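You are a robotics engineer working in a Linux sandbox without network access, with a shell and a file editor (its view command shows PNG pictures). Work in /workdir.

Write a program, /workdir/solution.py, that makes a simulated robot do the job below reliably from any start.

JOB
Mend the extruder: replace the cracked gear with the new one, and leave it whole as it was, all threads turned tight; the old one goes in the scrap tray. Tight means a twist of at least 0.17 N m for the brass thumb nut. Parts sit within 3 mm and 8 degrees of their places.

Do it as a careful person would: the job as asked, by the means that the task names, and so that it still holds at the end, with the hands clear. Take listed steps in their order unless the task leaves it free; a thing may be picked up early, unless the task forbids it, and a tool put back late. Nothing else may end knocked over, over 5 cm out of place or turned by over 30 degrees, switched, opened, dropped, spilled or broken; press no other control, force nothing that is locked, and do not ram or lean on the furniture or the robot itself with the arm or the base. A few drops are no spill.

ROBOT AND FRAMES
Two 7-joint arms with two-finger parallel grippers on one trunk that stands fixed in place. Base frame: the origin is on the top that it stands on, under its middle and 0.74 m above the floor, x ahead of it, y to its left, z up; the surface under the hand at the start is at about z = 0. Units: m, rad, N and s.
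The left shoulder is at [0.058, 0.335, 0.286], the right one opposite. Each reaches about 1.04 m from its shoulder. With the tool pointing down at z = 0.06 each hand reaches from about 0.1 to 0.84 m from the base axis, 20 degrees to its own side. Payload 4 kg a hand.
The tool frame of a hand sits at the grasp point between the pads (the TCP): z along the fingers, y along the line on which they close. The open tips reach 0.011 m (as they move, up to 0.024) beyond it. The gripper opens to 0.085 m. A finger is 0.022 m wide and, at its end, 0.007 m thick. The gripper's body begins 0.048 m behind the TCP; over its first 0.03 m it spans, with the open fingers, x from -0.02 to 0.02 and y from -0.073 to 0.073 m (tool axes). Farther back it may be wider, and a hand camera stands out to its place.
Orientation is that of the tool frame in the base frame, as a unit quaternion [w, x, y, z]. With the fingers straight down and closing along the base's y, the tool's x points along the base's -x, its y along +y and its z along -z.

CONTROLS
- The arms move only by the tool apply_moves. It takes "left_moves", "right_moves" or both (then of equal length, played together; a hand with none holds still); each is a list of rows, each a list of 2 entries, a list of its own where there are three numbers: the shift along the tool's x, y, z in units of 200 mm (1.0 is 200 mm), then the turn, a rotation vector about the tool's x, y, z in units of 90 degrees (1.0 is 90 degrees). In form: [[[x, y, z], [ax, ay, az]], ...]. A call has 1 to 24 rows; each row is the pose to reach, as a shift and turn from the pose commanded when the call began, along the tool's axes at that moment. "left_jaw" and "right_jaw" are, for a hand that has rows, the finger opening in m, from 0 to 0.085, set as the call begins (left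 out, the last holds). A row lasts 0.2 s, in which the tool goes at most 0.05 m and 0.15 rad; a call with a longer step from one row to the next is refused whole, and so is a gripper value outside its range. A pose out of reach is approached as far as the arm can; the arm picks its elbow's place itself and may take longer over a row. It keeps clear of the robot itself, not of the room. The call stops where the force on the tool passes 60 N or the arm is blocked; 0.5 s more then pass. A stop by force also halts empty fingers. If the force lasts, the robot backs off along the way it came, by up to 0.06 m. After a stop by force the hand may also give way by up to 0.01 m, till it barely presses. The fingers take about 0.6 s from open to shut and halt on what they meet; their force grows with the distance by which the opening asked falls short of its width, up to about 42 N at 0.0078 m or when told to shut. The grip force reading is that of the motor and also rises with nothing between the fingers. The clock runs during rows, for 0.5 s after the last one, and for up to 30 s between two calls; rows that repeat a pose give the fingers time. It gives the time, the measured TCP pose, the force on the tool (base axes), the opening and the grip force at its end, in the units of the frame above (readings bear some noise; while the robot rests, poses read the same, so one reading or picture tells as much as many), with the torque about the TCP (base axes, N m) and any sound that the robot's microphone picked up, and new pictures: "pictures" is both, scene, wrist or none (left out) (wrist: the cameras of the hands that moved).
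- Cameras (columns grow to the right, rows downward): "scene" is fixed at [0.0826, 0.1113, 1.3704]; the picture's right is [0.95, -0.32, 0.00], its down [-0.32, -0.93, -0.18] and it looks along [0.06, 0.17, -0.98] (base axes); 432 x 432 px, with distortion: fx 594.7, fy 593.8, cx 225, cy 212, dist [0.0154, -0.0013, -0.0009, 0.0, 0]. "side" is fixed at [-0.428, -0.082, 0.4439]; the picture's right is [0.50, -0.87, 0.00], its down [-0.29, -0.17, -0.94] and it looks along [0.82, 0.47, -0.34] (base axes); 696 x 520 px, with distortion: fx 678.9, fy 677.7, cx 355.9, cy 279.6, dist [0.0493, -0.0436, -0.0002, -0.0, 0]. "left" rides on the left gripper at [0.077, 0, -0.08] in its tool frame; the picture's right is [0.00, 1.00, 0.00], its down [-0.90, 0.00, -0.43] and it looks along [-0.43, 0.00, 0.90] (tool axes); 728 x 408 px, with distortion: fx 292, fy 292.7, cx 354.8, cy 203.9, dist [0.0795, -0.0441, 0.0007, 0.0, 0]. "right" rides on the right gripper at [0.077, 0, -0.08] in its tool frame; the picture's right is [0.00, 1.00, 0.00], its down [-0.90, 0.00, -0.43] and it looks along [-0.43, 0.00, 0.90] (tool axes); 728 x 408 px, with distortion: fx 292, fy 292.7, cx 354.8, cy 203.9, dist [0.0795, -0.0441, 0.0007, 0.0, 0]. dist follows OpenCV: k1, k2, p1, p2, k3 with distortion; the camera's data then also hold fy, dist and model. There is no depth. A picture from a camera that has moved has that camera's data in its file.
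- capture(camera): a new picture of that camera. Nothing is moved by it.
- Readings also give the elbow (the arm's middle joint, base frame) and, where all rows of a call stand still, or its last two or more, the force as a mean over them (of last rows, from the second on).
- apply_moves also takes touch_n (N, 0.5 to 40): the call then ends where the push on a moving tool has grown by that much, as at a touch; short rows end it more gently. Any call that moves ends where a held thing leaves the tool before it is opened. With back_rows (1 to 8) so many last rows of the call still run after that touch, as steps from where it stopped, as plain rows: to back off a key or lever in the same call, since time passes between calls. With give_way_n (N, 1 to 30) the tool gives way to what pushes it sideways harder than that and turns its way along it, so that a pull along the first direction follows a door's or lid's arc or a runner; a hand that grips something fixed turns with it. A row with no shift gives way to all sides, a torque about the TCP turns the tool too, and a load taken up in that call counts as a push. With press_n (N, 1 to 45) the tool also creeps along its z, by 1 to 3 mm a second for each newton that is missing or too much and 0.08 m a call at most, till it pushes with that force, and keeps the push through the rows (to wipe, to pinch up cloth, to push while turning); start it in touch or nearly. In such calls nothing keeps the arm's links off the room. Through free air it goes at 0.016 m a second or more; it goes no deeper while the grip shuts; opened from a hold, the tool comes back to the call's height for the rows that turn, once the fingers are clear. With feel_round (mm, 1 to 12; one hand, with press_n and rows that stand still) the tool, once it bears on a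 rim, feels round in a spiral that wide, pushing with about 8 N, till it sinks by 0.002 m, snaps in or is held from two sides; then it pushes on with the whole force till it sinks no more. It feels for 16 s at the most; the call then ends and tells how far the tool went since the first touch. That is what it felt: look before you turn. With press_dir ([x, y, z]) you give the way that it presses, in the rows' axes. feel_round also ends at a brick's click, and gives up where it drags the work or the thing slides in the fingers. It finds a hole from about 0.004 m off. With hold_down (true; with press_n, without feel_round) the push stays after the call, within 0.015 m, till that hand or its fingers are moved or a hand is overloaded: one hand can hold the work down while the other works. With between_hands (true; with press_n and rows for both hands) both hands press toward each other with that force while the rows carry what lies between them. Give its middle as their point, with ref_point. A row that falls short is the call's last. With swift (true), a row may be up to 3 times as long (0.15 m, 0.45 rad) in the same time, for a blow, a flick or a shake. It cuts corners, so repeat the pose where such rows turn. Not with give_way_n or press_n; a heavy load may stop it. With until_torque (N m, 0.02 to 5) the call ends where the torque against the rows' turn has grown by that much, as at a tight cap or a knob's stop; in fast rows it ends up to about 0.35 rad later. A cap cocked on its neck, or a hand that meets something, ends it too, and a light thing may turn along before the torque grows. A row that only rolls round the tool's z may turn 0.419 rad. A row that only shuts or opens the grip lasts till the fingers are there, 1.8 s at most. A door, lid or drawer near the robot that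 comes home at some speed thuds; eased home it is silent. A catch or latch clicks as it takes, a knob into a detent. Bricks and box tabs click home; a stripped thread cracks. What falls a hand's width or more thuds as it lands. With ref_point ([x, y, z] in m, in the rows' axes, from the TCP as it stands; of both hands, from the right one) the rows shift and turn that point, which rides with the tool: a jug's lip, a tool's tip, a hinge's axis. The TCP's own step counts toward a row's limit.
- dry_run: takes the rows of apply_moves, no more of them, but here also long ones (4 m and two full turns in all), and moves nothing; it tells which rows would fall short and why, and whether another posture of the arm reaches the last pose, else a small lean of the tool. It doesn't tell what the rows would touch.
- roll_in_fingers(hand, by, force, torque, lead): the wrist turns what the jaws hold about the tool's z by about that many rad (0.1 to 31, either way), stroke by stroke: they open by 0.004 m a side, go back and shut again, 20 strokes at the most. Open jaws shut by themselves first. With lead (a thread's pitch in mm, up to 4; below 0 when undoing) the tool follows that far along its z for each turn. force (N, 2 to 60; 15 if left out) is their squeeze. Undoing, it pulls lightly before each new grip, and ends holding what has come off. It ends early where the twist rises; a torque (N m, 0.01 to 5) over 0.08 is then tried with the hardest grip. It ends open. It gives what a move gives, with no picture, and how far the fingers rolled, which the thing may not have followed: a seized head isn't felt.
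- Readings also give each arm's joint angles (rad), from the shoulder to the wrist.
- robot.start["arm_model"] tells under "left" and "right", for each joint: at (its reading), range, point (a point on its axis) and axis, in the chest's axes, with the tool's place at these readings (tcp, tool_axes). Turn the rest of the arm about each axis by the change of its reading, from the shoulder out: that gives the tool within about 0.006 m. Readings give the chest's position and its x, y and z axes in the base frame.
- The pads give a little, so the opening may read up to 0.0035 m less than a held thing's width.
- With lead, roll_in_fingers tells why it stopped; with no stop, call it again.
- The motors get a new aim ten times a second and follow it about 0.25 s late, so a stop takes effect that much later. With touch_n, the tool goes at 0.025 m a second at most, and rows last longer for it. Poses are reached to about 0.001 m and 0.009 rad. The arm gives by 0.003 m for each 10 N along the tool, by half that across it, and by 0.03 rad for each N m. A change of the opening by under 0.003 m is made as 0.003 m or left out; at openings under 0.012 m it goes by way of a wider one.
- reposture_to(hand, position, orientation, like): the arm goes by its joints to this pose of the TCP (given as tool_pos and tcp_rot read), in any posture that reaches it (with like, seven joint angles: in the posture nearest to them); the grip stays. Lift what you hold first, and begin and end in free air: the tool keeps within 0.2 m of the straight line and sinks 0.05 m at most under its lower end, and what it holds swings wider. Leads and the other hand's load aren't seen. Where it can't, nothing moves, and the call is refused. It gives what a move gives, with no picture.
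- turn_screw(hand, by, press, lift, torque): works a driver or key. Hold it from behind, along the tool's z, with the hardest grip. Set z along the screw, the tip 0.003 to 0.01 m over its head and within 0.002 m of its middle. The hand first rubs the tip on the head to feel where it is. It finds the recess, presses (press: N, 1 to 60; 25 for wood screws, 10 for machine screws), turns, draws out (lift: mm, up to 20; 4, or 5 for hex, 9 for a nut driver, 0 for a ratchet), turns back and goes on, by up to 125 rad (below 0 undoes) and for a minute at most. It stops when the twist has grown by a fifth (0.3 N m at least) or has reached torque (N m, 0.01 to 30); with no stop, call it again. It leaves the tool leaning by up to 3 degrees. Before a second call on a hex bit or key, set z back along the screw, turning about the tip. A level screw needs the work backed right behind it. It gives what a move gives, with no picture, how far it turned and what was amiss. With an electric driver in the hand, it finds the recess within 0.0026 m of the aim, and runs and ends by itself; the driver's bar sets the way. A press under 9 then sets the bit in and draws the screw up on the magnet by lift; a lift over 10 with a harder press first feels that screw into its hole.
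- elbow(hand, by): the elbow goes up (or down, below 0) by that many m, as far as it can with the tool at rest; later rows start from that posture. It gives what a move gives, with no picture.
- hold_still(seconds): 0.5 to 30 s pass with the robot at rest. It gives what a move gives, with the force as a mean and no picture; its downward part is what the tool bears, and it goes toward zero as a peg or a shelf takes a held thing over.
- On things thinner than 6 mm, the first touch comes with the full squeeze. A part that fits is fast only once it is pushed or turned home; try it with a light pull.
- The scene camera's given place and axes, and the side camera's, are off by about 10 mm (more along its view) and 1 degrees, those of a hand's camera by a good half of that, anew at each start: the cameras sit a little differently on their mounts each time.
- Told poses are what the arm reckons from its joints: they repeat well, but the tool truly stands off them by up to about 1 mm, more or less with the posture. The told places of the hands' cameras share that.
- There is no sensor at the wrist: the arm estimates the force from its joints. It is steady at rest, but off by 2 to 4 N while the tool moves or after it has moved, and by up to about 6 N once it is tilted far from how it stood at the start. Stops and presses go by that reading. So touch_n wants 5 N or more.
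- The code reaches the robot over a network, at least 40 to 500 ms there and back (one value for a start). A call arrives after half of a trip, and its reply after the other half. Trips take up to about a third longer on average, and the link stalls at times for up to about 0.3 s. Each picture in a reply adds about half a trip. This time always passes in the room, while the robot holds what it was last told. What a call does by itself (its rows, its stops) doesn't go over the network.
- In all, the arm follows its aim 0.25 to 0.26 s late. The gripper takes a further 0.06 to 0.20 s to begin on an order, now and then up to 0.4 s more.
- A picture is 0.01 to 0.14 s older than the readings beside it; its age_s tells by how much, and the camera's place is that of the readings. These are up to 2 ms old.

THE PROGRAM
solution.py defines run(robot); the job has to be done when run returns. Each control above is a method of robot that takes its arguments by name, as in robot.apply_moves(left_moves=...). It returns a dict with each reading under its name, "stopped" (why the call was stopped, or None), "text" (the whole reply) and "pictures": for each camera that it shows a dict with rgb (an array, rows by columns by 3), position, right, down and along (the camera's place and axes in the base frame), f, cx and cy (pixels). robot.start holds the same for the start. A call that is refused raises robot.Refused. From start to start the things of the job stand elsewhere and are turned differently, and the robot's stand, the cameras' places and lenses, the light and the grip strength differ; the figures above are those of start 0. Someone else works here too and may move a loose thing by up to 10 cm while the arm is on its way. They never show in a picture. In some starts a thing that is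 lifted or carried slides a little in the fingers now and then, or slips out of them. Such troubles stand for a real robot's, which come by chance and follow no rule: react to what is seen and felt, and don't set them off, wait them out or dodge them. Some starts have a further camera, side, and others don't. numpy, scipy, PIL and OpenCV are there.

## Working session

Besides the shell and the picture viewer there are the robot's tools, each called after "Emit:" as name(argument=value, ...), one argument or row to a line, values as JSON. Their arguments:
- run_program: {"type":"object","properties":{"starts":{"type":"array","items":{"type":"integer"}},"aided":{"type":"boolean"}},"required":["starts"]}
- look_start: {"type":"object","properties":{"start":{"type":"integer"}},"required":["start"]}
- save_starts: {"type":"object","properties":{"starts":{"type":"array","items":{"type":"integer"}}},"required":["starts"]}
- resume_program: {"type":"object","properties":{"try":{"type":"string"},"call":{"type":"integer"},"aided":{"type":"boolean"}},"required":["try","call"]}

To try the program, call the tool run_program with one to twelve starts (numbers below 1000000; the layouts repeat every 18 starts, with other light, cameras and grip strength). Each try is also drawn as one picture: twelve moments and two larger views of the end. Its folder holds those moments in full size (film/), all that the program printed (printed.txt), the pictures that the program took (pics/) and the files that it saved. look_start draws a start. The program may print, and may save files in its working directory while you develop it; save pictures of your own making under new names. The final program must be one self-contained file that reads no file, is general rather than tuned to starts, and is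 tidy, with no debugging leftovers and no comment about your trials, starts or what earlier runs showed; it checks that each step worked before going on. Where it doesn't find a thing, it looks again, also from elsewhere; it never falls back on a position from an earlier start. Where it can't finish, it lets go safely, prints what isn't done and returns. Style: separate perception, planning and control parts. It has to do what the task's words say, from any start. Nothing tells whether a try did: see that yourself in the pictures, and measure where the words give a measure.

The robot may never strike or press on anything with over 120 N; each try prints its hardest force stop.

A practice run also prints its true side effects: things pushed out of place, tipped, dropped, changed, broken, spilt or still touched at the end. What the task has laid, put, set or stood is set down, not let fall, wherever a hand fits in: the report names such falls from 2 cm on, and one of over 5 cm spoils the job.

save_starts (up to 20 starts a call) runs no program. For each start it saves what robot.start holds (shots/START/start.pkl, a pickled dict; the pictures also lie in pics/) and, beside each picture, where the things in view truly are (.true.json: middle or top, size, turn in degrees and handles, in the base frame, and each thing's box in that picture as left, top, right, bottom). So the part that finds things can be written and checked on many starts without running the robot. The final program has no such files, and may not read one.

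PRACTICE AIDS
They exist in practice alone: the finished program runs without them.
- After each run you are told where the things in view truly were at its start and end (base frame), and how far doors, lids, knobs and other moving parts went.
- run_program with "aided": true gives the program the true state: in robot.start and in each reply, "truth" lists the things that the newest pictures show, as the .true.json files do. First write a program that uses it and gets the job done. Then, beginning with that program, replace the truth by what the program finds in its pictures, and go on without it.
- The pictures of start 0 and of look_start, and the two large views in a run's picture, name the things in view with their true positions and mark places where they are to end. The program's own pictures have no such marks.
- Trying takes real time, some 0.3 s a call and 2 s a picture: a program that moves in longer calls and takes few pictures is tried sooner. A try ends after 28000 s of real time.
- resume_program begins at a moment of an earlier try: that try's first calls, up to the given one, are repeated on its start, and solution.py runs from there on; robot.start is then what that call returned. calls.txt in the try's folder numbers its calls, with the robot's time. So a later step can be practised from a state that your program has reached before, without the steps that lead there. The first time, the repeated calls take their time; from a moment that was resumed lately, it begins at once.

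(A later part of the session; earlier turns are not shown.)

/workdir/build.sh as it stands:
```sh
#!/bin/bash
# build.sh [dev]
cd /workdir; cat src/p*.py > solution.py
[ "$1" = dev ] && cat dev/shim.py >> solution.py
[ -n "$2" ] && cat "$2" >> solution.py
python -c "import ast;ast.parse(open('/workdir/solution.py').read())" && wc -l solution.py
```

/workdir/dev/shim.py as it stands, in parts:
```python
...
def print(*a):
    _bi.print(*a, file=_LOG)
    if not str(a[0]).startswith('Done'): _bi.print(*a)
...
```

```bash
cd /workdir && ./build.sh && wc -l solution.py && python dev/lint.py 120 v | tail -5 && grep -n "open(\|pickle\|truth\|RESUME" solution.py | head; python -c "import solution; print(solution.run)"; head -40 solution.py
```

```text
2693 solution.py
2693 solution.py

<function run at 0x7f41a3c3c5e0>
"""Mend the extruder: exchange its cracked gear for the new one.

The file has four parts: geometry, perception, planning and control.
Lengths are in metres, angles in radians, places in the robot's base frame.
"""
import copy
import itertools
import re
from contextlib import suppress
from dataclasses import dataclass, replace
from functools import cached_property

import cv2
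import numpy as np
from scipy import ndimage
from scipy.sparse.csgraph import dijkstra
from scipy.spatial.transform import Rotation


class Trouble(Exception):
    """A step did not work."""


# =============================================================================
# Geometry
# =============================================================================

UP = np.array([0.0, 0.0, 1.0])
DEGREE = np.pi / 180
FULL_TURN = 2 * np.pi


def heading(angle):
    return np.array([np.cos(angle), np.sin(angle), 0.0])


def bearing(vector):
    return float(np.arctan2(vector[1], vector[0]))
```

Emit:
run_program(
  starts=[1026,1027,1028,1029,1030,1031,1032,1033,1034,1035,1036,1037],
)

```text
start 1026: the program ran to its end; ended at 920 s after 530 calls; force stops 0; side effects: none; picture: runs/055_start1026/film.png
truly, at the start (base frame, m): gear middle [0.214, 0.373, 0.013], turned 35.0 degrees; idler bridge middle [0.115, 0.212, 0.055], turned -137.0 degrees; brass thumb nut middle [0.156, 0.25, 0.078], turned -137.0 degrees; brass thumb nut middle [0.074, 0.173, 0.078], turned -137.0 degrees; cracked gear middle [0.109, 0.206, 0.052], turned -137.0 degrees; tray top [0.499, 0.463, 0.004], turned -125.0 degrees; leaflet middle [0.416, 0.049, 0.133], turned -127.0 degrees; scrap tray middle [0.499, 0.463, 0.015], turned -125.0 degrees
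truly, at the end (base frame, m): gear middle [0.109, 0.207, 0.052], turned 57.0 degrees; idler bridge middle [0.115, 0.212, 0.055], turned -137.0 degrees; brass thumb nut middle [0.156, 0.25, 0.078], turned 34.0 degrees; brass thumb nut middle [0.074, 0.173, 0.078], turned -10.0 degrees; cracked gear middle [0.497, 0.462, 0.017], turned -131.0 degrees; tray top [0.499, 0.463, 0.004], turned -125.0 degrees; leaflet middle [0.416, 0.049, 0.133], turned -127.0 degrees
Done: finding the parts.
Done: taking the first nut off.
Done: taking the second nut off.
Done: taking the bridge off.
Done: taking the cracked gear off.
Done: putting the cracked gear in the tray.
Done: fitting the new gear.
Done: fitting the bridge.
Done: tightening the second nut.
Done: tightening the first nut.
Done: going over the nuts again.

start 1027: the program ran to its end; ended at 865 s after 434 calls; force stops 0; side effects: none; picture: runs/055_start1027/film.png
truly, at the start (base frame, m): gear middle [0.224, 0.301, 0.013], turned 129.0 degrees; idler bridge middle [0.043, 0.148, 0.055], turned -129.0 degrees; brass thumb nut middle [0.078, 0.192, 0.078], turned -129.0 degrees; brass thumb nut middle [0.007, 0.105, 0.078], turned -129.0 degrees; cracked gear middle [0.038, 0.142, 0.052], turned -129.0 degrees; tray top [0.239, 0.458, 0.004], turned 11.0 degrees; leaflet middle [0.399, 0.039, 0.133], turned -124.0 degrees; scrap tray middle [0.239, 0.458, 0.015], turned 11.0 degrees
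truly, at the end (base frame, m): gear middle [0.038, 0.142, 0.052], turned 133.0 degrees; idler bridge middle [0.042, 0.148, 0.055], turned -129.0 degrees; brass thumb nut middle [0.078, 0.192, 0.078], turned -172.0 degrees; brass thumb nut middle [0.007, 0.105, 0.078], turned -86.0 degrees; cracked gear middle [0.238, 0.459, 0.017], turned 155.0 degrees; tray top [0.239, 0.458, 0.004], turned 11.0 degrees; leaflet middle [0.399, 0.039, 0.133], turned -124.0 degrees
Done: finding the parts.
Done: taking the first nut off.
Done: taking the second nut off.
Done: taking the bridge off.
Done: taking the cracked gear off.
Done: putting the cracked gear in the tray.
Done: fitting the new gear.
Done: fitting the bridge.
Done: tightening the second nut.
Done: tightening the first nut.
Done: going over the nuts again.

start 1028: the program ran to its end; ended at 790 s after 434 calls; force stops 0; side effects: none; picture: runs/055_start1028/film.png
truly, at the start (base frame, m): gear middle [0.217, -0.046, 0.013], turned 86.0 degrees; idler bridge middle [0.108, 0.161, 0.055], turned 93.0 degrees; brass thumb nut middle [0.111, 0.105, 0.078], turned 93.0 degrees; brass thumb nut middle [0.106, 0.217, 0.078], turned 93.0 degrees; cracked gear middle [0.108, 0.169, 0.052], turned 93.0 degrees; tray top [0.107, -0.182, 0.004], turned -160.0 degrees; scrap tray middle [0.107, -0.182, 0.015], turned -160.0 degrees
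truly, at the end (base frame, m): gear middle [0.108, 0.169, 0.052], turned 78.0 degrees; idler bridge middle [0.109, 0.161, 0.055], turned 92.0 degrees; brass thumb nut middle [0.111, 0.105, 0.078], turned 160.0 degrees; brass thumb nut middle [0.106, 0.217, 0.078], turned 10.0 degrees; cracked gear middle [0.109, -0.18, 0.017], turned 109.0 degrees; tray top [0.107, -0.182, 0.004], turned -160.0 degrees; orange t-shirt middle [0.008, 0.687, 0.002], its own corners (two of the hem, then the upper outer ends) [[0.232, 0.864, 0.002], [0.247, 0.531, 0.002], [-0.095, 0.43, 0.003], [-0.118, 0.934, 0.003]], the middle of its top edge [-0.194, 0.678, 0.002], 100% lying open
Done: finding the parts.
Done: taking the first nut off.
Done: taking the second nut off.
Done: taking the bridge off.
Done: taking the cracked gear off.
Done: putting the cracked gear in the tray.
Done: fitting the new gear.
Done: fitting the bridge.
Done: tightening the second nut.
Done: tightening the first nut.
Done: going over the nuts again.

start 1029: the program ran to its end; ended at 785 s after 389 calls; force stops 0; side effects: none; picture: runs/055_start1029/film.png
truly, at the start (base frame, m): gear middle [0.231, 0.235, 0.013], turned -16.0 degrees; idler bridge middle [0.07, 0.167, 0.055], turned -134.0 degrees; brass thumb nut middle [0.108, 0.207, 0.078], turned -134.0 degrees; brass thumb nut middle [0.031, 0.126, 0.078], turned -134.0 degrees; cracked gear middle [0.064, 0.161, 0.052], turned -134.0 degrees; tray top [0.171, 0.445, 0.004], turned -127.0 degrees; leaflet middle [0.351, -0.022, 0.133], turned -150.0 degrees; scrap tray middle [0.171, 0.445, 0.015], turned -127.0 degrees
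truly, at the end (base frame, m): gear middle [0.064, 0.161, 0.052], turned -23.0 degrees; idler bridge middle [0.07, 0.167, 0.055], turned -134.0 degrees; brass thumb nut middle [0.108, 0.207, 0.078], turned 86.0 degrees; brass thumb nut middle [0.031, 0.126, 0.078], turned -76.0 degrees; cracked gear middle [0.172, 0.445, 0.017], turned 172.0 degrees; tray top [0.171, 0.445, 0.004], turned -127.0 degrees; leaflet middle [0.351, -0.022, 0.133], turned -150.0 degrees
Done: finding the parts.
Done: taking the first nut off.
Done: taking the second nut off.
Done: taking the bridge off.
Done: taking the cracked gear off.
Done: putting the cracked gear in the tray.
Done: fitting the new gear.
Done: fitting the bridge.
Done: tightening the second nut.
Done: tightening the first nut.
Done: going over the nuts again.

start 1030: the program ran to its end; ended at 795 s after 430 calls; force stops 0; side effects: none; picture: runs/055_start1030/film.png
truly, at the start (base frame, m): gear middle [0.322, 0.285, 0.013], turned -19.0 degrees; idler bridge middle [0.105, 0.2, 0.055], turned -137.0 degrees; brass thumb nut middle [0.146, 0.238, 0.078], turned -137.0 degrees; brass thumb nut middle [0.065, 0.161, 0.078], turned -137.0 degrees; cracked gear middle [0.099, 0.194, 0.052], turned -137.0 degrees; tray top [0.205, 0.404, 0.004], turned 66.0 degrees; leaflet middle [0.475, 0.076, 0.133], turned -128.0 degrees; scrap tray middle [0.205, 0.404, 0.015], turned 66.0 degrees
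truly, at the end (base frame, m): gear middle [0.1, 0.194, 0.052], turned -39.0 degrees; idler bridge middle [0.105, 0.2, 0.055], turned -136.0 degrees; brass thumb nut middle [0.146, 0.238, 0.078], turned 112.0 degrees; brass thumb nut middle [0.065, 0.161, 0.078], turned -83.0 degrees; cracked gear middle [0.205, 0.405, 0.017], turned -126.0 degrees; tray top [0.205, 0.404, 0.004], turned 66.0 degrees; leaflet middle [0.475, 0.076, 0.133], turned -128.0 degrees
Done: finding the parts.
Done: taking the first nut off.
Done: taking the second nut off.
Done: taking the bridge off.
Done: taking the cracked gear off.
Done: putting the cracked gear in the tray.
Done: fitting the new gear.
Done: fitting the bridge.
Done: tightening the second nut.
Done: tightening the first nut.
Done: going over the nuts again.

start 1031: the program ran to its end; ended at 873 s after 387 calls; force stops 0; side effects: none; picture: runs/055_start1031/film.png
truly, at the start (base frame, m): gear middle [0.259, 0.295, 0.013], turned 175.0 degrees; idler bridge middle [0.149, 0.212, 0.055], turned -140.0 degrees; brass thumb nut middle [0.192, 0.248, 0.078], turned -140.0 degrees; brass thumb nut middle [0.107, 0.175, 0.078], turned -140.0 degrees; cracked gear middle [0.143, 0.207, 0.052], turned -140.0 degrees; tray top [0.361, 0.421, 0.004], turned -105.0 degrees; leaflet middle [0.317, 0.098, 0.133], turned -135.0 degrees; scrap tray middle [0.361, 0.421, 0.015], turned -105.0 degrees
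truly, at the end (base frame, m): gear middle [0.144, 0.206, 0.052], turned 153.0 degrees; idler bridge middle [0.149, 0.212, 0.055], turned -139.0 degrees; brass thumb nut middle [0.192, 0.248, 0.078], turned -79.0 degrees; brass thumb nut middle [0.107, 0.175, 0.078], turned -84.0 degrees; cracked gear middle [0.361, 0.422, 0.017], turned -107.0 degrees; tray top [0.361, 0.421, 0.004], turned -105.0 degrees; leaflet middle [0.317, 0.098, 0.133], turned -135.0 degrees
Done: finding the parts.
Done: taking the first nut off.
Done: taking the second nut off.
Done: taking the bridge off.
Done: taking the cracked gear off.
Done: putting the cracked gear in the tray.
Done: fitting the new gear.
Done: fitting the bridge.
Done: tightening the second nut.
Done: tightening the first nut.
Done: going over the nuts again.

start 1032: the program ran to its end; ended at 817 s after 408 calls; force stops 0; side effects: none; picture: runs/055_start1032/film.png
truly, at the start (base frame, m): gear middle [0.139, 0.269, 0.013], turned 90.0 degrees; idler bridge middle [0.066, 0.157, 0.055], turned -133.0 degrees; brass thumb nut middle [0.105, 0.197, 0.078], turned -133.0 degrees; brass thumb nut middle [0.028, 0.116, 0.078], turned -133.0 degrees; cracked gear middle [0.061, 0.151, 0.052], turned -133.0 degrees; tray top [0.296, 0.346, 0.004], turned -54.0 degrees; leaflet middle [0.371, 0.043, 0.133], turned -123.0 degrees; scrap tray middle [0.296, 0.346, 0.015], turned -54.0 degrees; circuit board middle [0.694, 0.238, 0.007], turned -144.0 degrees
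truly, at the end (base frame, m): gear middle [0.061, 0.151, 0.052], turned 73.0 degrees; idler bridge middle [0.067, 0.157, 0.055], turned -134.0 degrees; brass thumb nut middle [0.105, 0.197, 0.078], turned 107.0 degrees; brass thumb nut middle [0.028, 0.116, 0.078], turned -77.0 degrees; cracked gear middle [0.295, 0.347, 0.017], turned -137.0 degrees; tray top [0.296, 0.346, 0.004], turned -54.0 degrees; leaflet middle [0.371, 0.043, 0.133], turned -123.0 degrees
Done: finding the parts.
Done: taking the first nut off.
Done: taking the second nut off.
Done: taking the bridge off.
Done: taking the cracked gear off.
Done: putting the cracked gear in the tray.
Done: fitting the new gear.
Done: fitting the bridge.
Done: tightening the second nut.
Done: tightening the first nut.
Done: going over the nuts again.

start 1033: the program ran to its end; ended at 947 s after 447 calls; force stops 0; side effects: none; picture: runs/055_start1033/film.png
truly, at the start (base frame, m): gear middle [0.124, 0.066, 0.013], turned 128.0 degrees; idler bridge middle [0.088, 0.19, 0.055], turned 97.0 degrees; brass thumb nut middle [0.094, 0.135, 0.078], turned 97.0 degrees; brass thumb nut middle [0.081, 0.246, 0.078], turned 97.0 degrees; cracked gear middle [0.087, 0.198, 0.052], turned 97.0 degrees; tray top [0.122, -0.196, 0.004], turned 91.0 degrees; scrap tray middle [0.122, -0.196, 0.015], turned 91.0 degrees
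truly, at the end (base frame, m): gear middle [0.086, 0.198, 0.052], turned 29.0 degrees; idler bridge middle [0.088, 0.19, 0.055], turned 97.0 degrees; brass thumb nut middle [0.094, 0.135, 0.078], turned 105.0 degrees; brass thumb nut middle [0.081, 0.246, 0.078], turned 66.0 degrees; cracked gear middle [0.125, -0.194, 0.017], turned 152.0 degrees; tray top [0.122, -0.196, 0.004], turned 91.0 degrees; orange t-shirt middle [-0.05, 0.708, 0.002], its own corners (two of the hem, then the upper outer ends) [[0.161, 0.9, 0.002], [0.2, 0.569, 0.002], [-0.135, 0.444, 0.003], [-0.194, 0.945, 0.003]], the middle of its top edge [-0.251, 0.684, 0.002], 100% lying open
Done: finding the parts.
Done: taking the first nut off.
Done: taking the second nut off.
Done: taking the bridge off.
Done: taking the cracked gear off.
Done: putting the cracked gear in the tray.
Done: fitting the new gear.
Done: fitting the bridge.
Done: tightening the second nut.
Done: tightening the first nut.
Done: going over the nuts again.

start 1034: the program ran to its end; ended at 844 s after 409 calls; force stops 0; side effects: none; picture: runs/055_start1034/film.png
truly, at the start (base frame, m): gear middle [0.256, 0.318, 0.013], turned -19.0 degrees; idler bridge middle [0.098, 0.187, 0.055], turned -137.0 degrees; brass thumb nut middle [0.139, 0.225, 0.078], turned -137.0 degrees; brass thumb nut middle [0.057, 0.149, 0.078], turned -137.0 degrees; cracked gear middle [0.092, 0.181, 0.052], turned -137.0 degrees; tray top [0.382, 0.477, 0.004], turned -121.0 degrees; leaflet middle [0.384, 0.033, 0.133], turned -133.0 degrees; scrap tray middle [0.382, 0.477, 0.015], turned -121.0 degrees
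truly, at the end (base frame, m): gear middle [0.093, 0.181, 0.052], turned -53.0 degrees; idler bridge middle [0.099, 0.186, 0.055], turned -137.0 degrees; brass thumb nut middle [0.139, 0.225, 0.078], turned 146.0 degrees; brass thumb nut middle [0.057, 0.149, 0.078], turned -84.0 degrees; cracked gear middle [0.381, 0.476, 0.017], turned -129.0 degrees; tray top [0.382, 0.477, 0.004], turned -121.0 degrees; leaflet middle [0.384, 0.033, 0.133], turned -133.0 degrees
Done: finding the parts.
Done: taking the first nut off.
Done: taking the second nut off.
Done: taking the bridge off.
Done: taking the cracked gear off.
Done: putting the cracked gear in the tray.
Done: fitting the new gear.
Done: fitting the bridge.
Done: tightening the second nut.
Done: tightening the first nut.
Done: going over the nuts again.

start 1035: the program ran to its end; ended at 927 s after 484 calls; force stops 0; side effects: none; picture: runs/055_start1035/film.png
truly, at the start (base frame, m): gear middle [0.235, 0.461, 0.013], turned 74.0 degrees; idler bridge middle [0.088, 0.2, 0.055], turned -138.0 degrees; brass thumb nut middle [0.13, 0.237, 0.078], turned -138.0 degrees; brass thumb nut middle [0.046, 0.162, 0.078], turned -138.0 degrees; cracked gear middle [0.082, 0.194, 0.052], turned -138.0 degrees; tray top [0.475, 0.441, 0.004], turned -138.0 degrees; leaflet middle [0.454, 0.079, 0.133], turned -132.0 degrees; scrap tray middle [0.475, 0.441, 0.015], turned -138.0 degrees
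truly, at the end (base frame, m): gear middle [0.082, 0.195, 0.052], turned -29.0 degrees; idler bridge middle [0.088, 0.2, 0.055], turned -138.0 degrees; brass thumb nut middle [0.13, 0.237, 0.078], turned 56.0 degrees; brass thumb nut middle [0.046, 0.162, 0.078], turned -84.0 degrees; cracked gear middle [0.473, 0.442, 0.017], turned -137.0 degrees; tray top [0.475, 0.441, 0.004], turned -138.0 degrees; leaflet middle [0.454, 0.079, 0.133], turned -132.0 degrees
Done: finding the parts.
Done: taking the first nut off.
Done: taking the second nut off.
Done: taking the bridge off.
Done: taking the cracked gear off.
Done: putting the cracked gear in the tray.
Done: fitting the new gear.
Done: fitting the bridge.
Done: tightening the second nut.
Done: tightening the first nut.
Done: going over the nuts again.

start 1036: the program ran to its end; ended at 996 s after 504 calls; force stops 0; side effects: none; picture: runs/055_start1036/film.png
truly, at the start (base frame, m): gear middle [0.265, 0.386, 0.013], turned 40.0 degrees; idler bridge middle [0.116, 0.201, 0.055], turned -140.0 degrees; brass thumb nut middle [0.159, 0.236, 0.078], turned -140.0 degrees; brass thumb nut middle [0.073, 0.165, 0.078], turned -140.0 degrees; cracked gear middle [0.109, 0.195, 0.052], turned -140.0 degrees; tray top [0.441, 0.472, 0.004], turned -140.0 degrees; leaflet middle [0.451, 0.075, 0.133], turned -150.0 degrees; scrap tray middle [0.441, 0.472, 0.015], turned -140.0 degrees
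truly, at the end (base frame, m): gear middle [0.11, 0.196, 0.052], turned -1.0 degrees; idler bridge middle [0.116, 0.2, 0.055], turned -140.0 degrees; brass thumb nut middle [0.159, 0.236, 0.078], turned -160.0 degrees; brass thumb nut middle [0.073, 0.165, 0.078], turned -108.0 degrees; cracked gear middle [0.44, 0.471, 0.017], turned -139.0 degrees; tray top [0.441, 0.472, 0.004], turned -140.0 degrees; leaflet middle [0.451, 0.075, 0.133], turned -150.0 degrees
Done: finding the parts.
Done: taking the first nut off.
Done: taking the second nut off.
Done: taking the bridge off.
Done: taking the cracked gear off.
Done: putting the cracked gear in the tray.
Done: fitting the new gear.
Done: fitting the bridge.
Done: tightening the second nut.
Done: tightening the first nut.
Done: going over the nuts again.

start 1037: the program ran to its end; ended at 800 s after 430 calls; force stops 0; side effects: none; picture: runs/055_start1037/film.png
truly, at the start (base frame, m): gear middle [0.269, 0.313, 0.013], turned -177.0 degrees; idler bridge middle [0.101, 0.192, 0.055], turned -138.0 degrees; brass thumb nut middle [0.142, 0.23, 0.078], turned -138.0 degrees; brass thumb nut middle [0.059, 0.155, 0.078], turned -138.0 degrees; cracked gear middle [0.095, 0.187, 0.052], turned -138.0 degrees; tray top [0.483, 0.452, 0.004], turned -155.0 degrees; leaflet middle [0.371, -0.017, 0.133], turned -154.0 degrees; scrap tray middle [0.483, 0.452, 0.015], turned -155.0 degrees
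truly, at the end (base frame, m): gear middle [0.095, 0.187, 0.052], turned 152.0 degrees; idler bridge middle [0.1, 0.192, 0.055], turned -138.0 degrees; brass thumb nut middle [0.142, 0.23, 0.078], turned 135.0 degrees; brass thumb nut middle [0.059, 0.155, 0.078], turned -87.0 degrees; cracked gear middle [0.482, 0.453, 0.017], turned -132.0 degrees; tray top [0.483, 0.452, 0.004], turned -155.0 degrees; leaflet middle [0.371, -0.017, 0.133], turned -154.0 degrees
Done: finding the parts.
Done: taking the first nut off.
Done: taking the second nut off.
Done: taking the bridge off.
Done: taking the cracked gear off.
Done: putting the cracked gear in the tray.
Done: fitting the new gear.
Done: fitting the bridge.
Done: tightening the second nut.
Done: tightening the first nut.
Done: going over the nuts again.
```

View /workdir/runs/055_start1026/film.png

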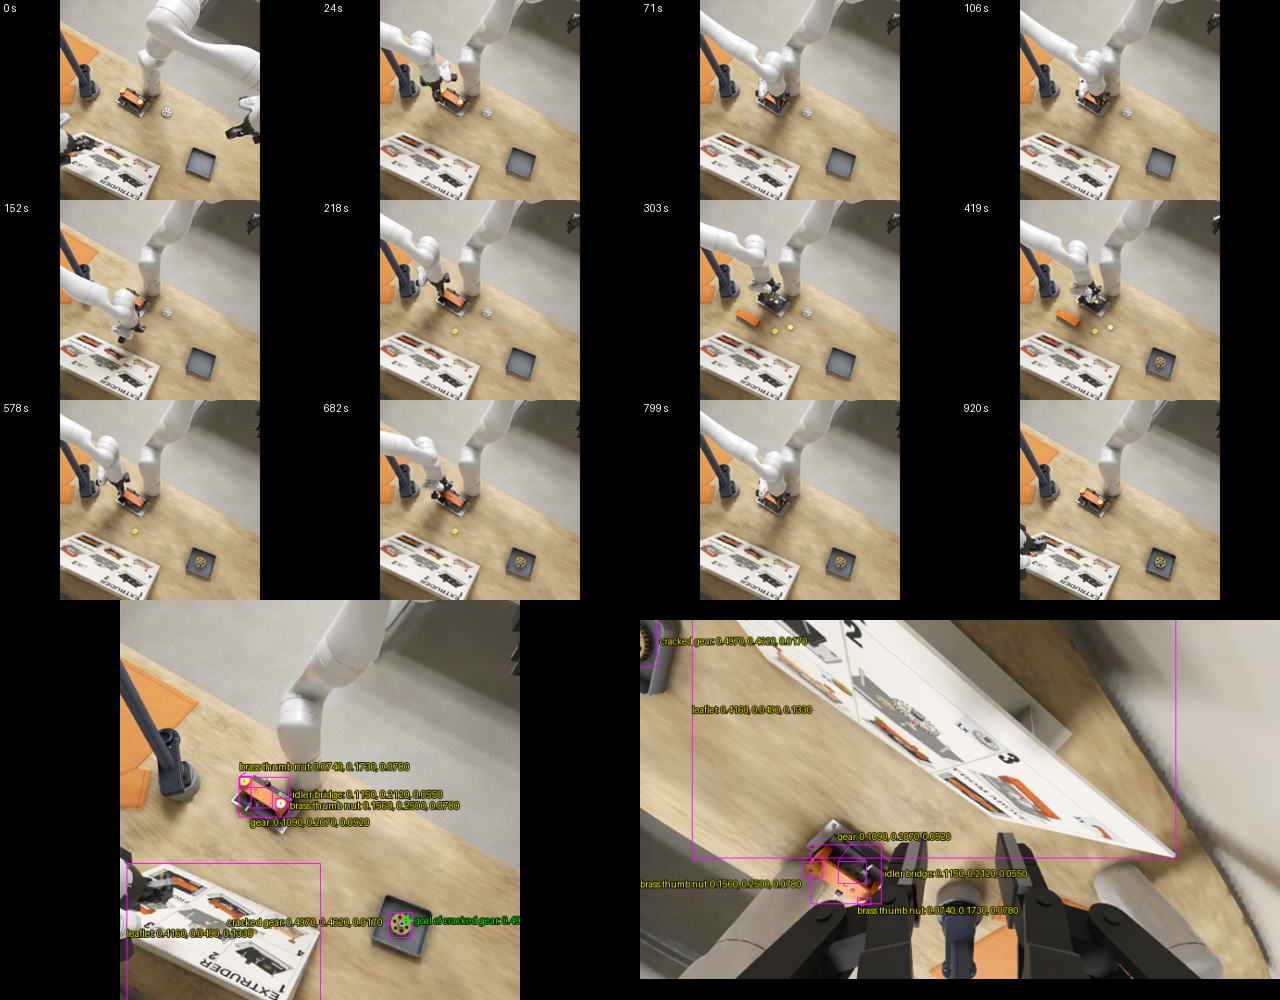

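```bash
cd /workdir && ls runs/055_start1026 runs/055_start1026/film && ls runs/055_start1026/pics | tail -8 && tail -25 runs/055_start1026/calls.txt | cut -c1-330; cat src/p*.py | diff -q - solution.py; cat build.sh
```

```text
runs/055_start1026:
calls.txt
film
film.png
pics
printed.txt
solution.py

runs/055_start1026/film:
00_0s.png
01_24s.png
02_71s.png
03_106s.png
04_152s.png
05_218s.png
06_303s.png
07_419s.png
08_578s.png
09_682s.png
10_799s.png
11_920s.png
566_right.json
566_right.png
571_right.json
571_right.png
573_right.json
573_right.png
578_right.json
578_right.png
506 892.2 s elbow
507 893.7 s apply_moves
508 894.4 s apply_moves
509 894.5 s dry_run
510 895.9 s apply_moves
511 897.6 s apply_moves
512 899.0 s apply_moves
513 899.0 s capture
514 900.3 s apply_moves
515 902.6 s apply_moves
516 903.6 s apply_moves
517 905.2 s apply_moves
518 905.2 s capture
519 906.6 s apply_moves
520 906.7 s capture
521 908.0 s apply_moves
522 910.4 s apply_moves
523 911.3 s apply_moves
524 912.9 s apply_moves
525 912.9 s capture
526 914.6 s elbow
527 916.0 s apply_moves
528 916.7 s apply_moves
529 916.9 s dry_run
530 919.6 s apply_moves
#!/bin/bash
# build.sh [dev]
cd /workdir; cat src/p*.py > solution.py
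[ "$1" = dev ] && cat dev/shim.py >> solution.py
[ -n "$2" ] && cat "$2" >> solution.py
python -c "import ast;ast.parse(open('/workdir/solution.py').read())" && wc -l solution.py
```

```bash
cd /workdir && python - <<'E'
import glob,cv2,numpy as np,collections,re
tiles=[]
for s in range(1026,1038):
    d=f'runs/055_start{s}'
    f=sorted(glob.glob(d+'/film/*.png'))[-1]
    a=cv2.imread(f); a=cv2.resize(a,(int(a.shape[1]*300/a.shape[0]),300))
    t=np.zeros((300,420,3),np.uint8); w=min(420,a.shape[1]); o=(a.shape[1]-w)//2; t[:,:w]=a[:,o:o+w]
    cv2.putText(t,str(s),(5,20),0,0.7,(0,255,255),2); tiles.append(t)
    c=collections.Counter(l.split()[-1] for l in open(d+'/calls.txt') if l.strip())
    print(s,dict(c),len(glob.glob(d+'/pics/*.png')))
    print('   rolls at',[ (l.split()[0],l.split()[1]) for l in open(d+'/calls.txt') if 'roll' in l])
cv2.imwrite('/tmp/ends.png',np.vstack([np.hstack(tiles[i:i+4]) for i in (0,4,8)]))
E
diff -q solution.py runs/055_start1037/solution.py && echo same
```

```text
1026 {'apply_moves': 360, 'capture': 82, 'dry_run': 66, 'elbow': 22} 86
   rolls at []
1027 {'apply_moves': 300, 'capture': 68, 'dry_run': 52, 'elbow': 14} 72
   rolls at []
1028 {'apply_moves': 319, 'capture': 60, 'dry_run': 39, 'elbow': 16} 64
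   rolls at []
1029 {'apply_moves': 274, 'capture': 60, 'dry_run': 47, 'elbow': 8} 64
   rolls at []
1030 {'apply_moves': 311, 'capture': 64, 'dry_run': 39, 'elbow': 16} 68
   rolls at []
1031 {'apply_moves': 275, 'capture': 60, 'dry_run': 39, 'elbow': 13} 64
   rolls at []
1032 {'apply_moves': 293, 'capture': 60, 'dry_run': 41, 'elbow': 14} 64
   rolls at []
1033 {'apply_moves': 346, 'capture': 56, 'dry_run': 38, 'elbow': 7} 60
   rolls at []
1034 {'apply_moves': 285, 'capture': 64, 'dry_run': 50, 'elbow': 10} 68
   rolls at []
1035 {'apply_moves': 347, 'capture': 68, 'dry_run': 52, 'elbow': 17} 72
   rolls at []
1036 {'apply_moves': 338, 'capture': 84, 'dry_run': 64, 'elbow': 18} 88
   rolls at []
1037 {'apply_moves': 296, 'capture': 68, 'elbow': 16, 'dry_run': 50} 72
   rolls at []
same
```

View /tmp/ends.png

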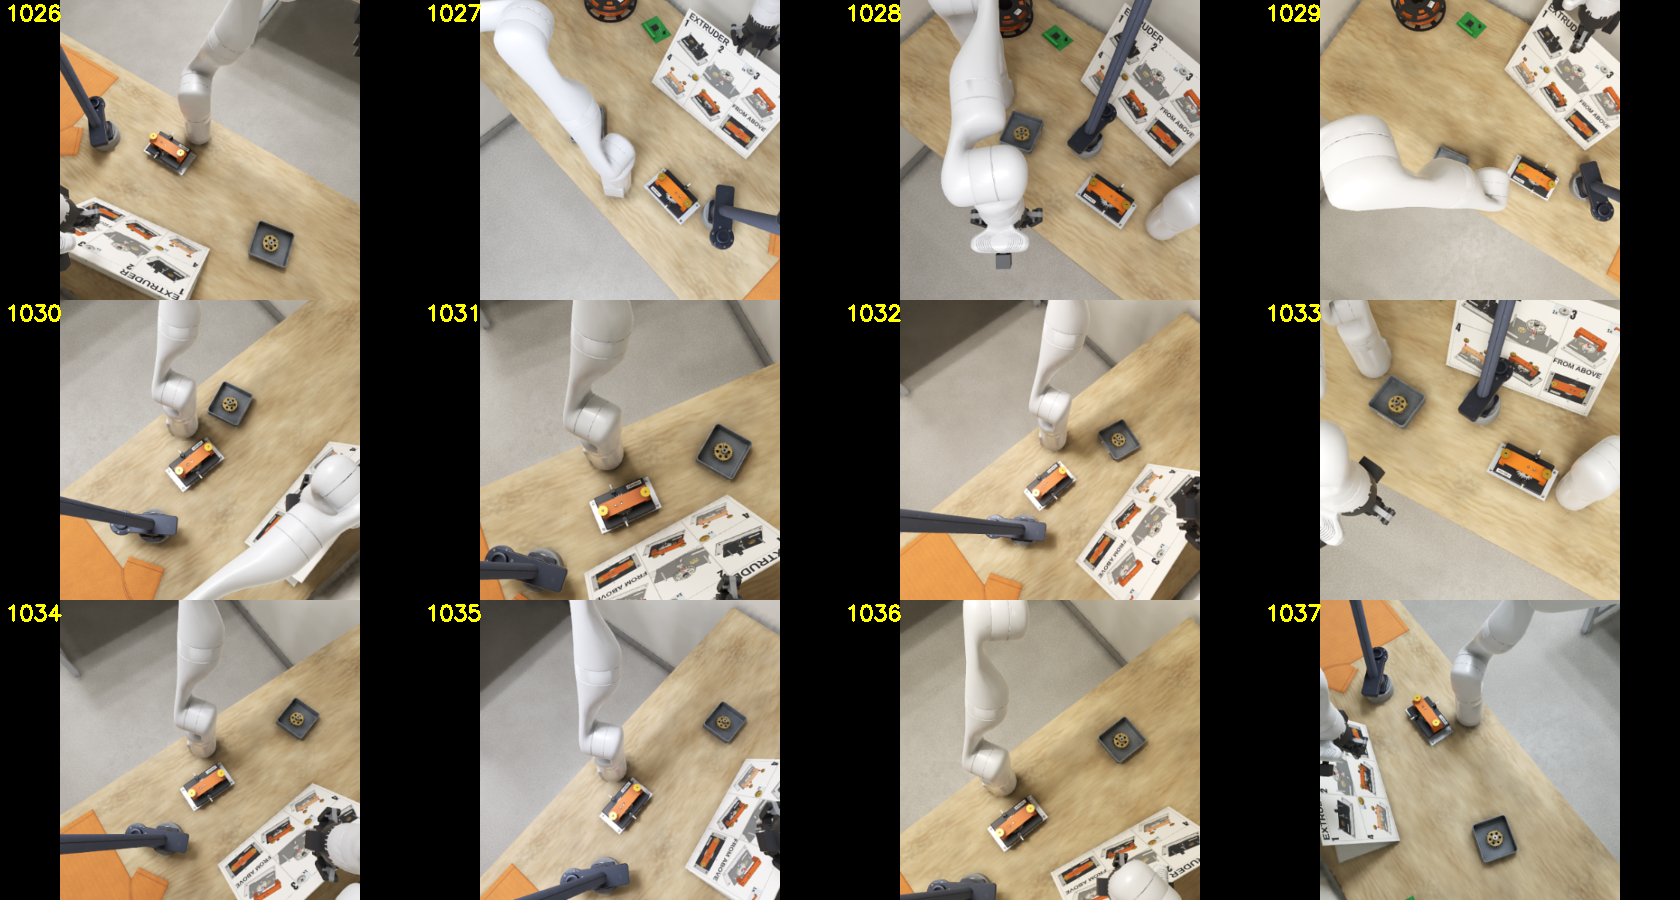

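```bash
cd /workdir && cat > /tmp/sheet.py <<'E'
import glob,cv2,numpy as np,sys,os
for s in sys.argv[1:]:
    fs=sorted(glob.glob(f'runs/055_start{s}/pics/*.png'))[4:]
    tiles=[]
    for f in fs:
        a=cv2.imread(f)
        if a.shape[1]==728: a=a[0:380,150:570]
        a=cv2.resize(a,(166,150),interpolation=cv2.INTER_AREA)
        cv2.putText(a,os.path.basename(f)[:5],(2,14),0,0.5,(255,0,0),2); tiles.append(a)
    while len(tiles)%12: tiles.append(np.zeros_like(tiles[0]))
    cv2.imwrite(f'/tmp/sheet{s}.png',np.vstack([np.hstack(tiles[i:i+12]) for i in range(0,len(tiles),12)]))
E
python /tmp/sheet.py 1026 1036
```

```text
(no output)
```

View /tmp/sheet1026.png

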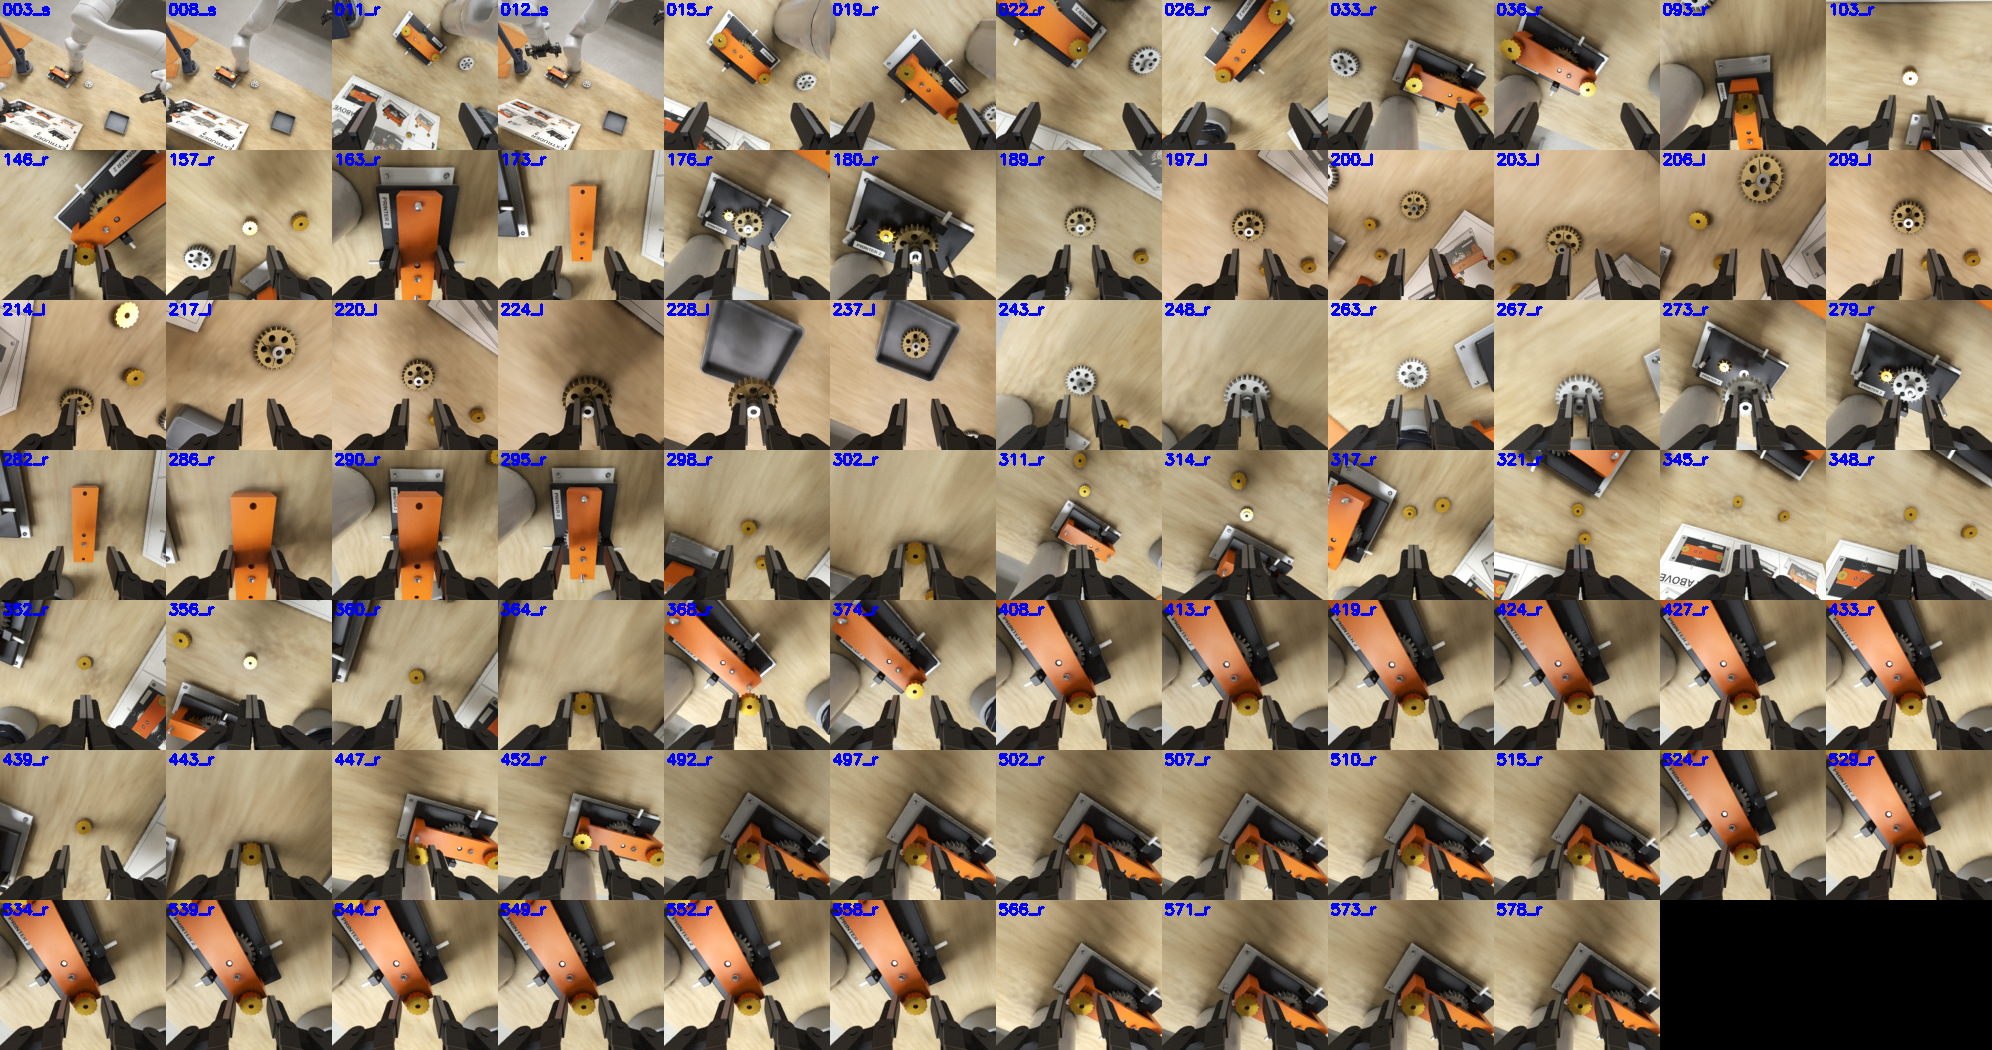

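View /tmp/sheet1036.png

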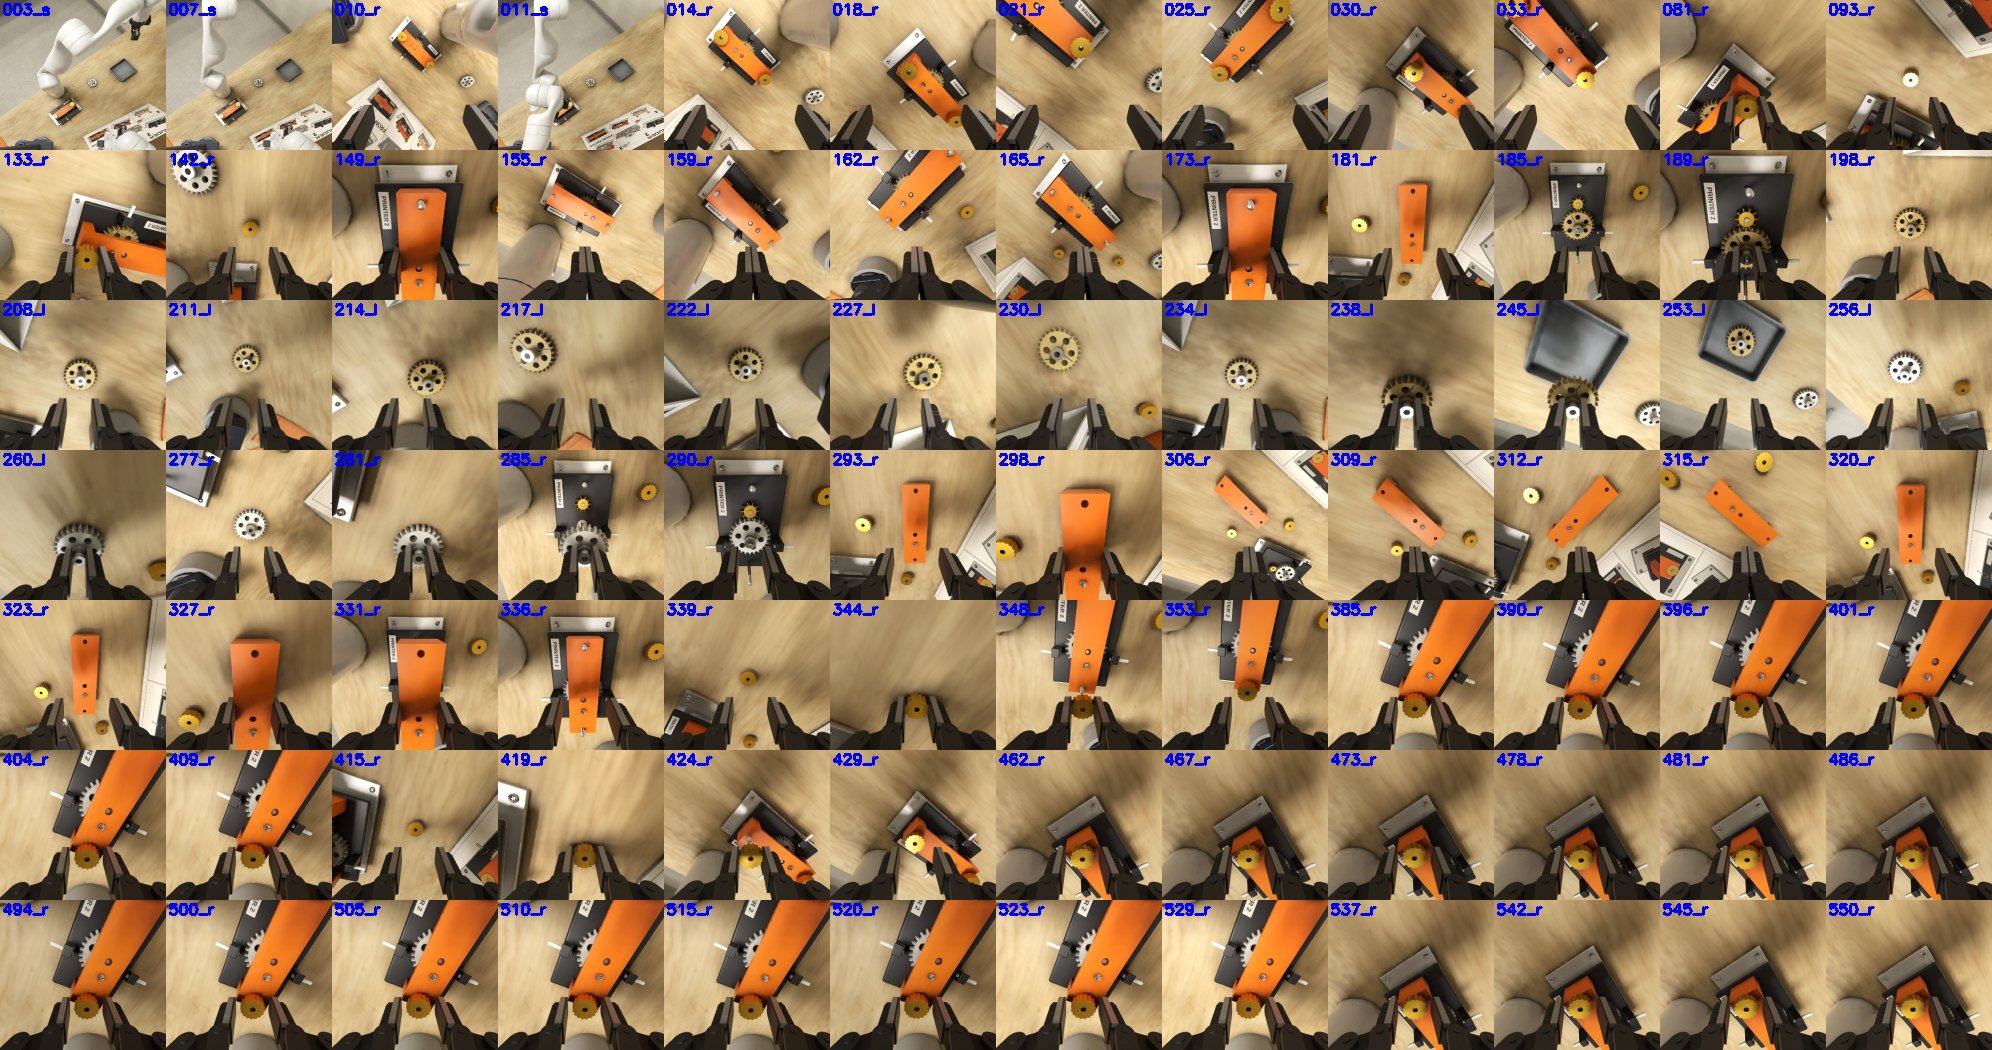

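```bash
cd /workdir && python - <<'E'
import glob,cv2,numpy as np,os
def sheet(s):
    fs=sorted(glob.glob(f'runs/055_start{s}/pics/*.png'))[12:-14]
    tiles=[]
    for f in fs:
        a=cv2.imread(f)
        if a.shape[1]==728: a=a[0:380,150:570]
        a=cv2.resize(a,(124,112),interpolation=cv2.INTER_AREA)
        cv2.putText(a,os.path.basename(f)[:5],(2,12),0,0.4,(255,0,0),1); tiles.append(a)
    cv2.putText(tiles[0],str(s),(2,60),0,1.0,(0,0,255),3)
    while len(tiles)%16: tiles.append(np.zeros_like(tiles[0]))
    return np.vstack([np.hstack(tiles[i:i+16]) for i in range(0,len(tiles),16)])
cv2.imwrite('/tmp/sA.png',np.vstack([sheet(s) for s in (1027,1035,1037)]))
cv2.imwrite('/tmp/sB.png',np.vstack([sheet(s) for s in (1028,1029,1030)]))
cv2.imwrite('/tmp/sC.png',np.vstack([sheet(s) for s in (1031,1032,1033,1034)]))
E
```

```text
(no output)
```

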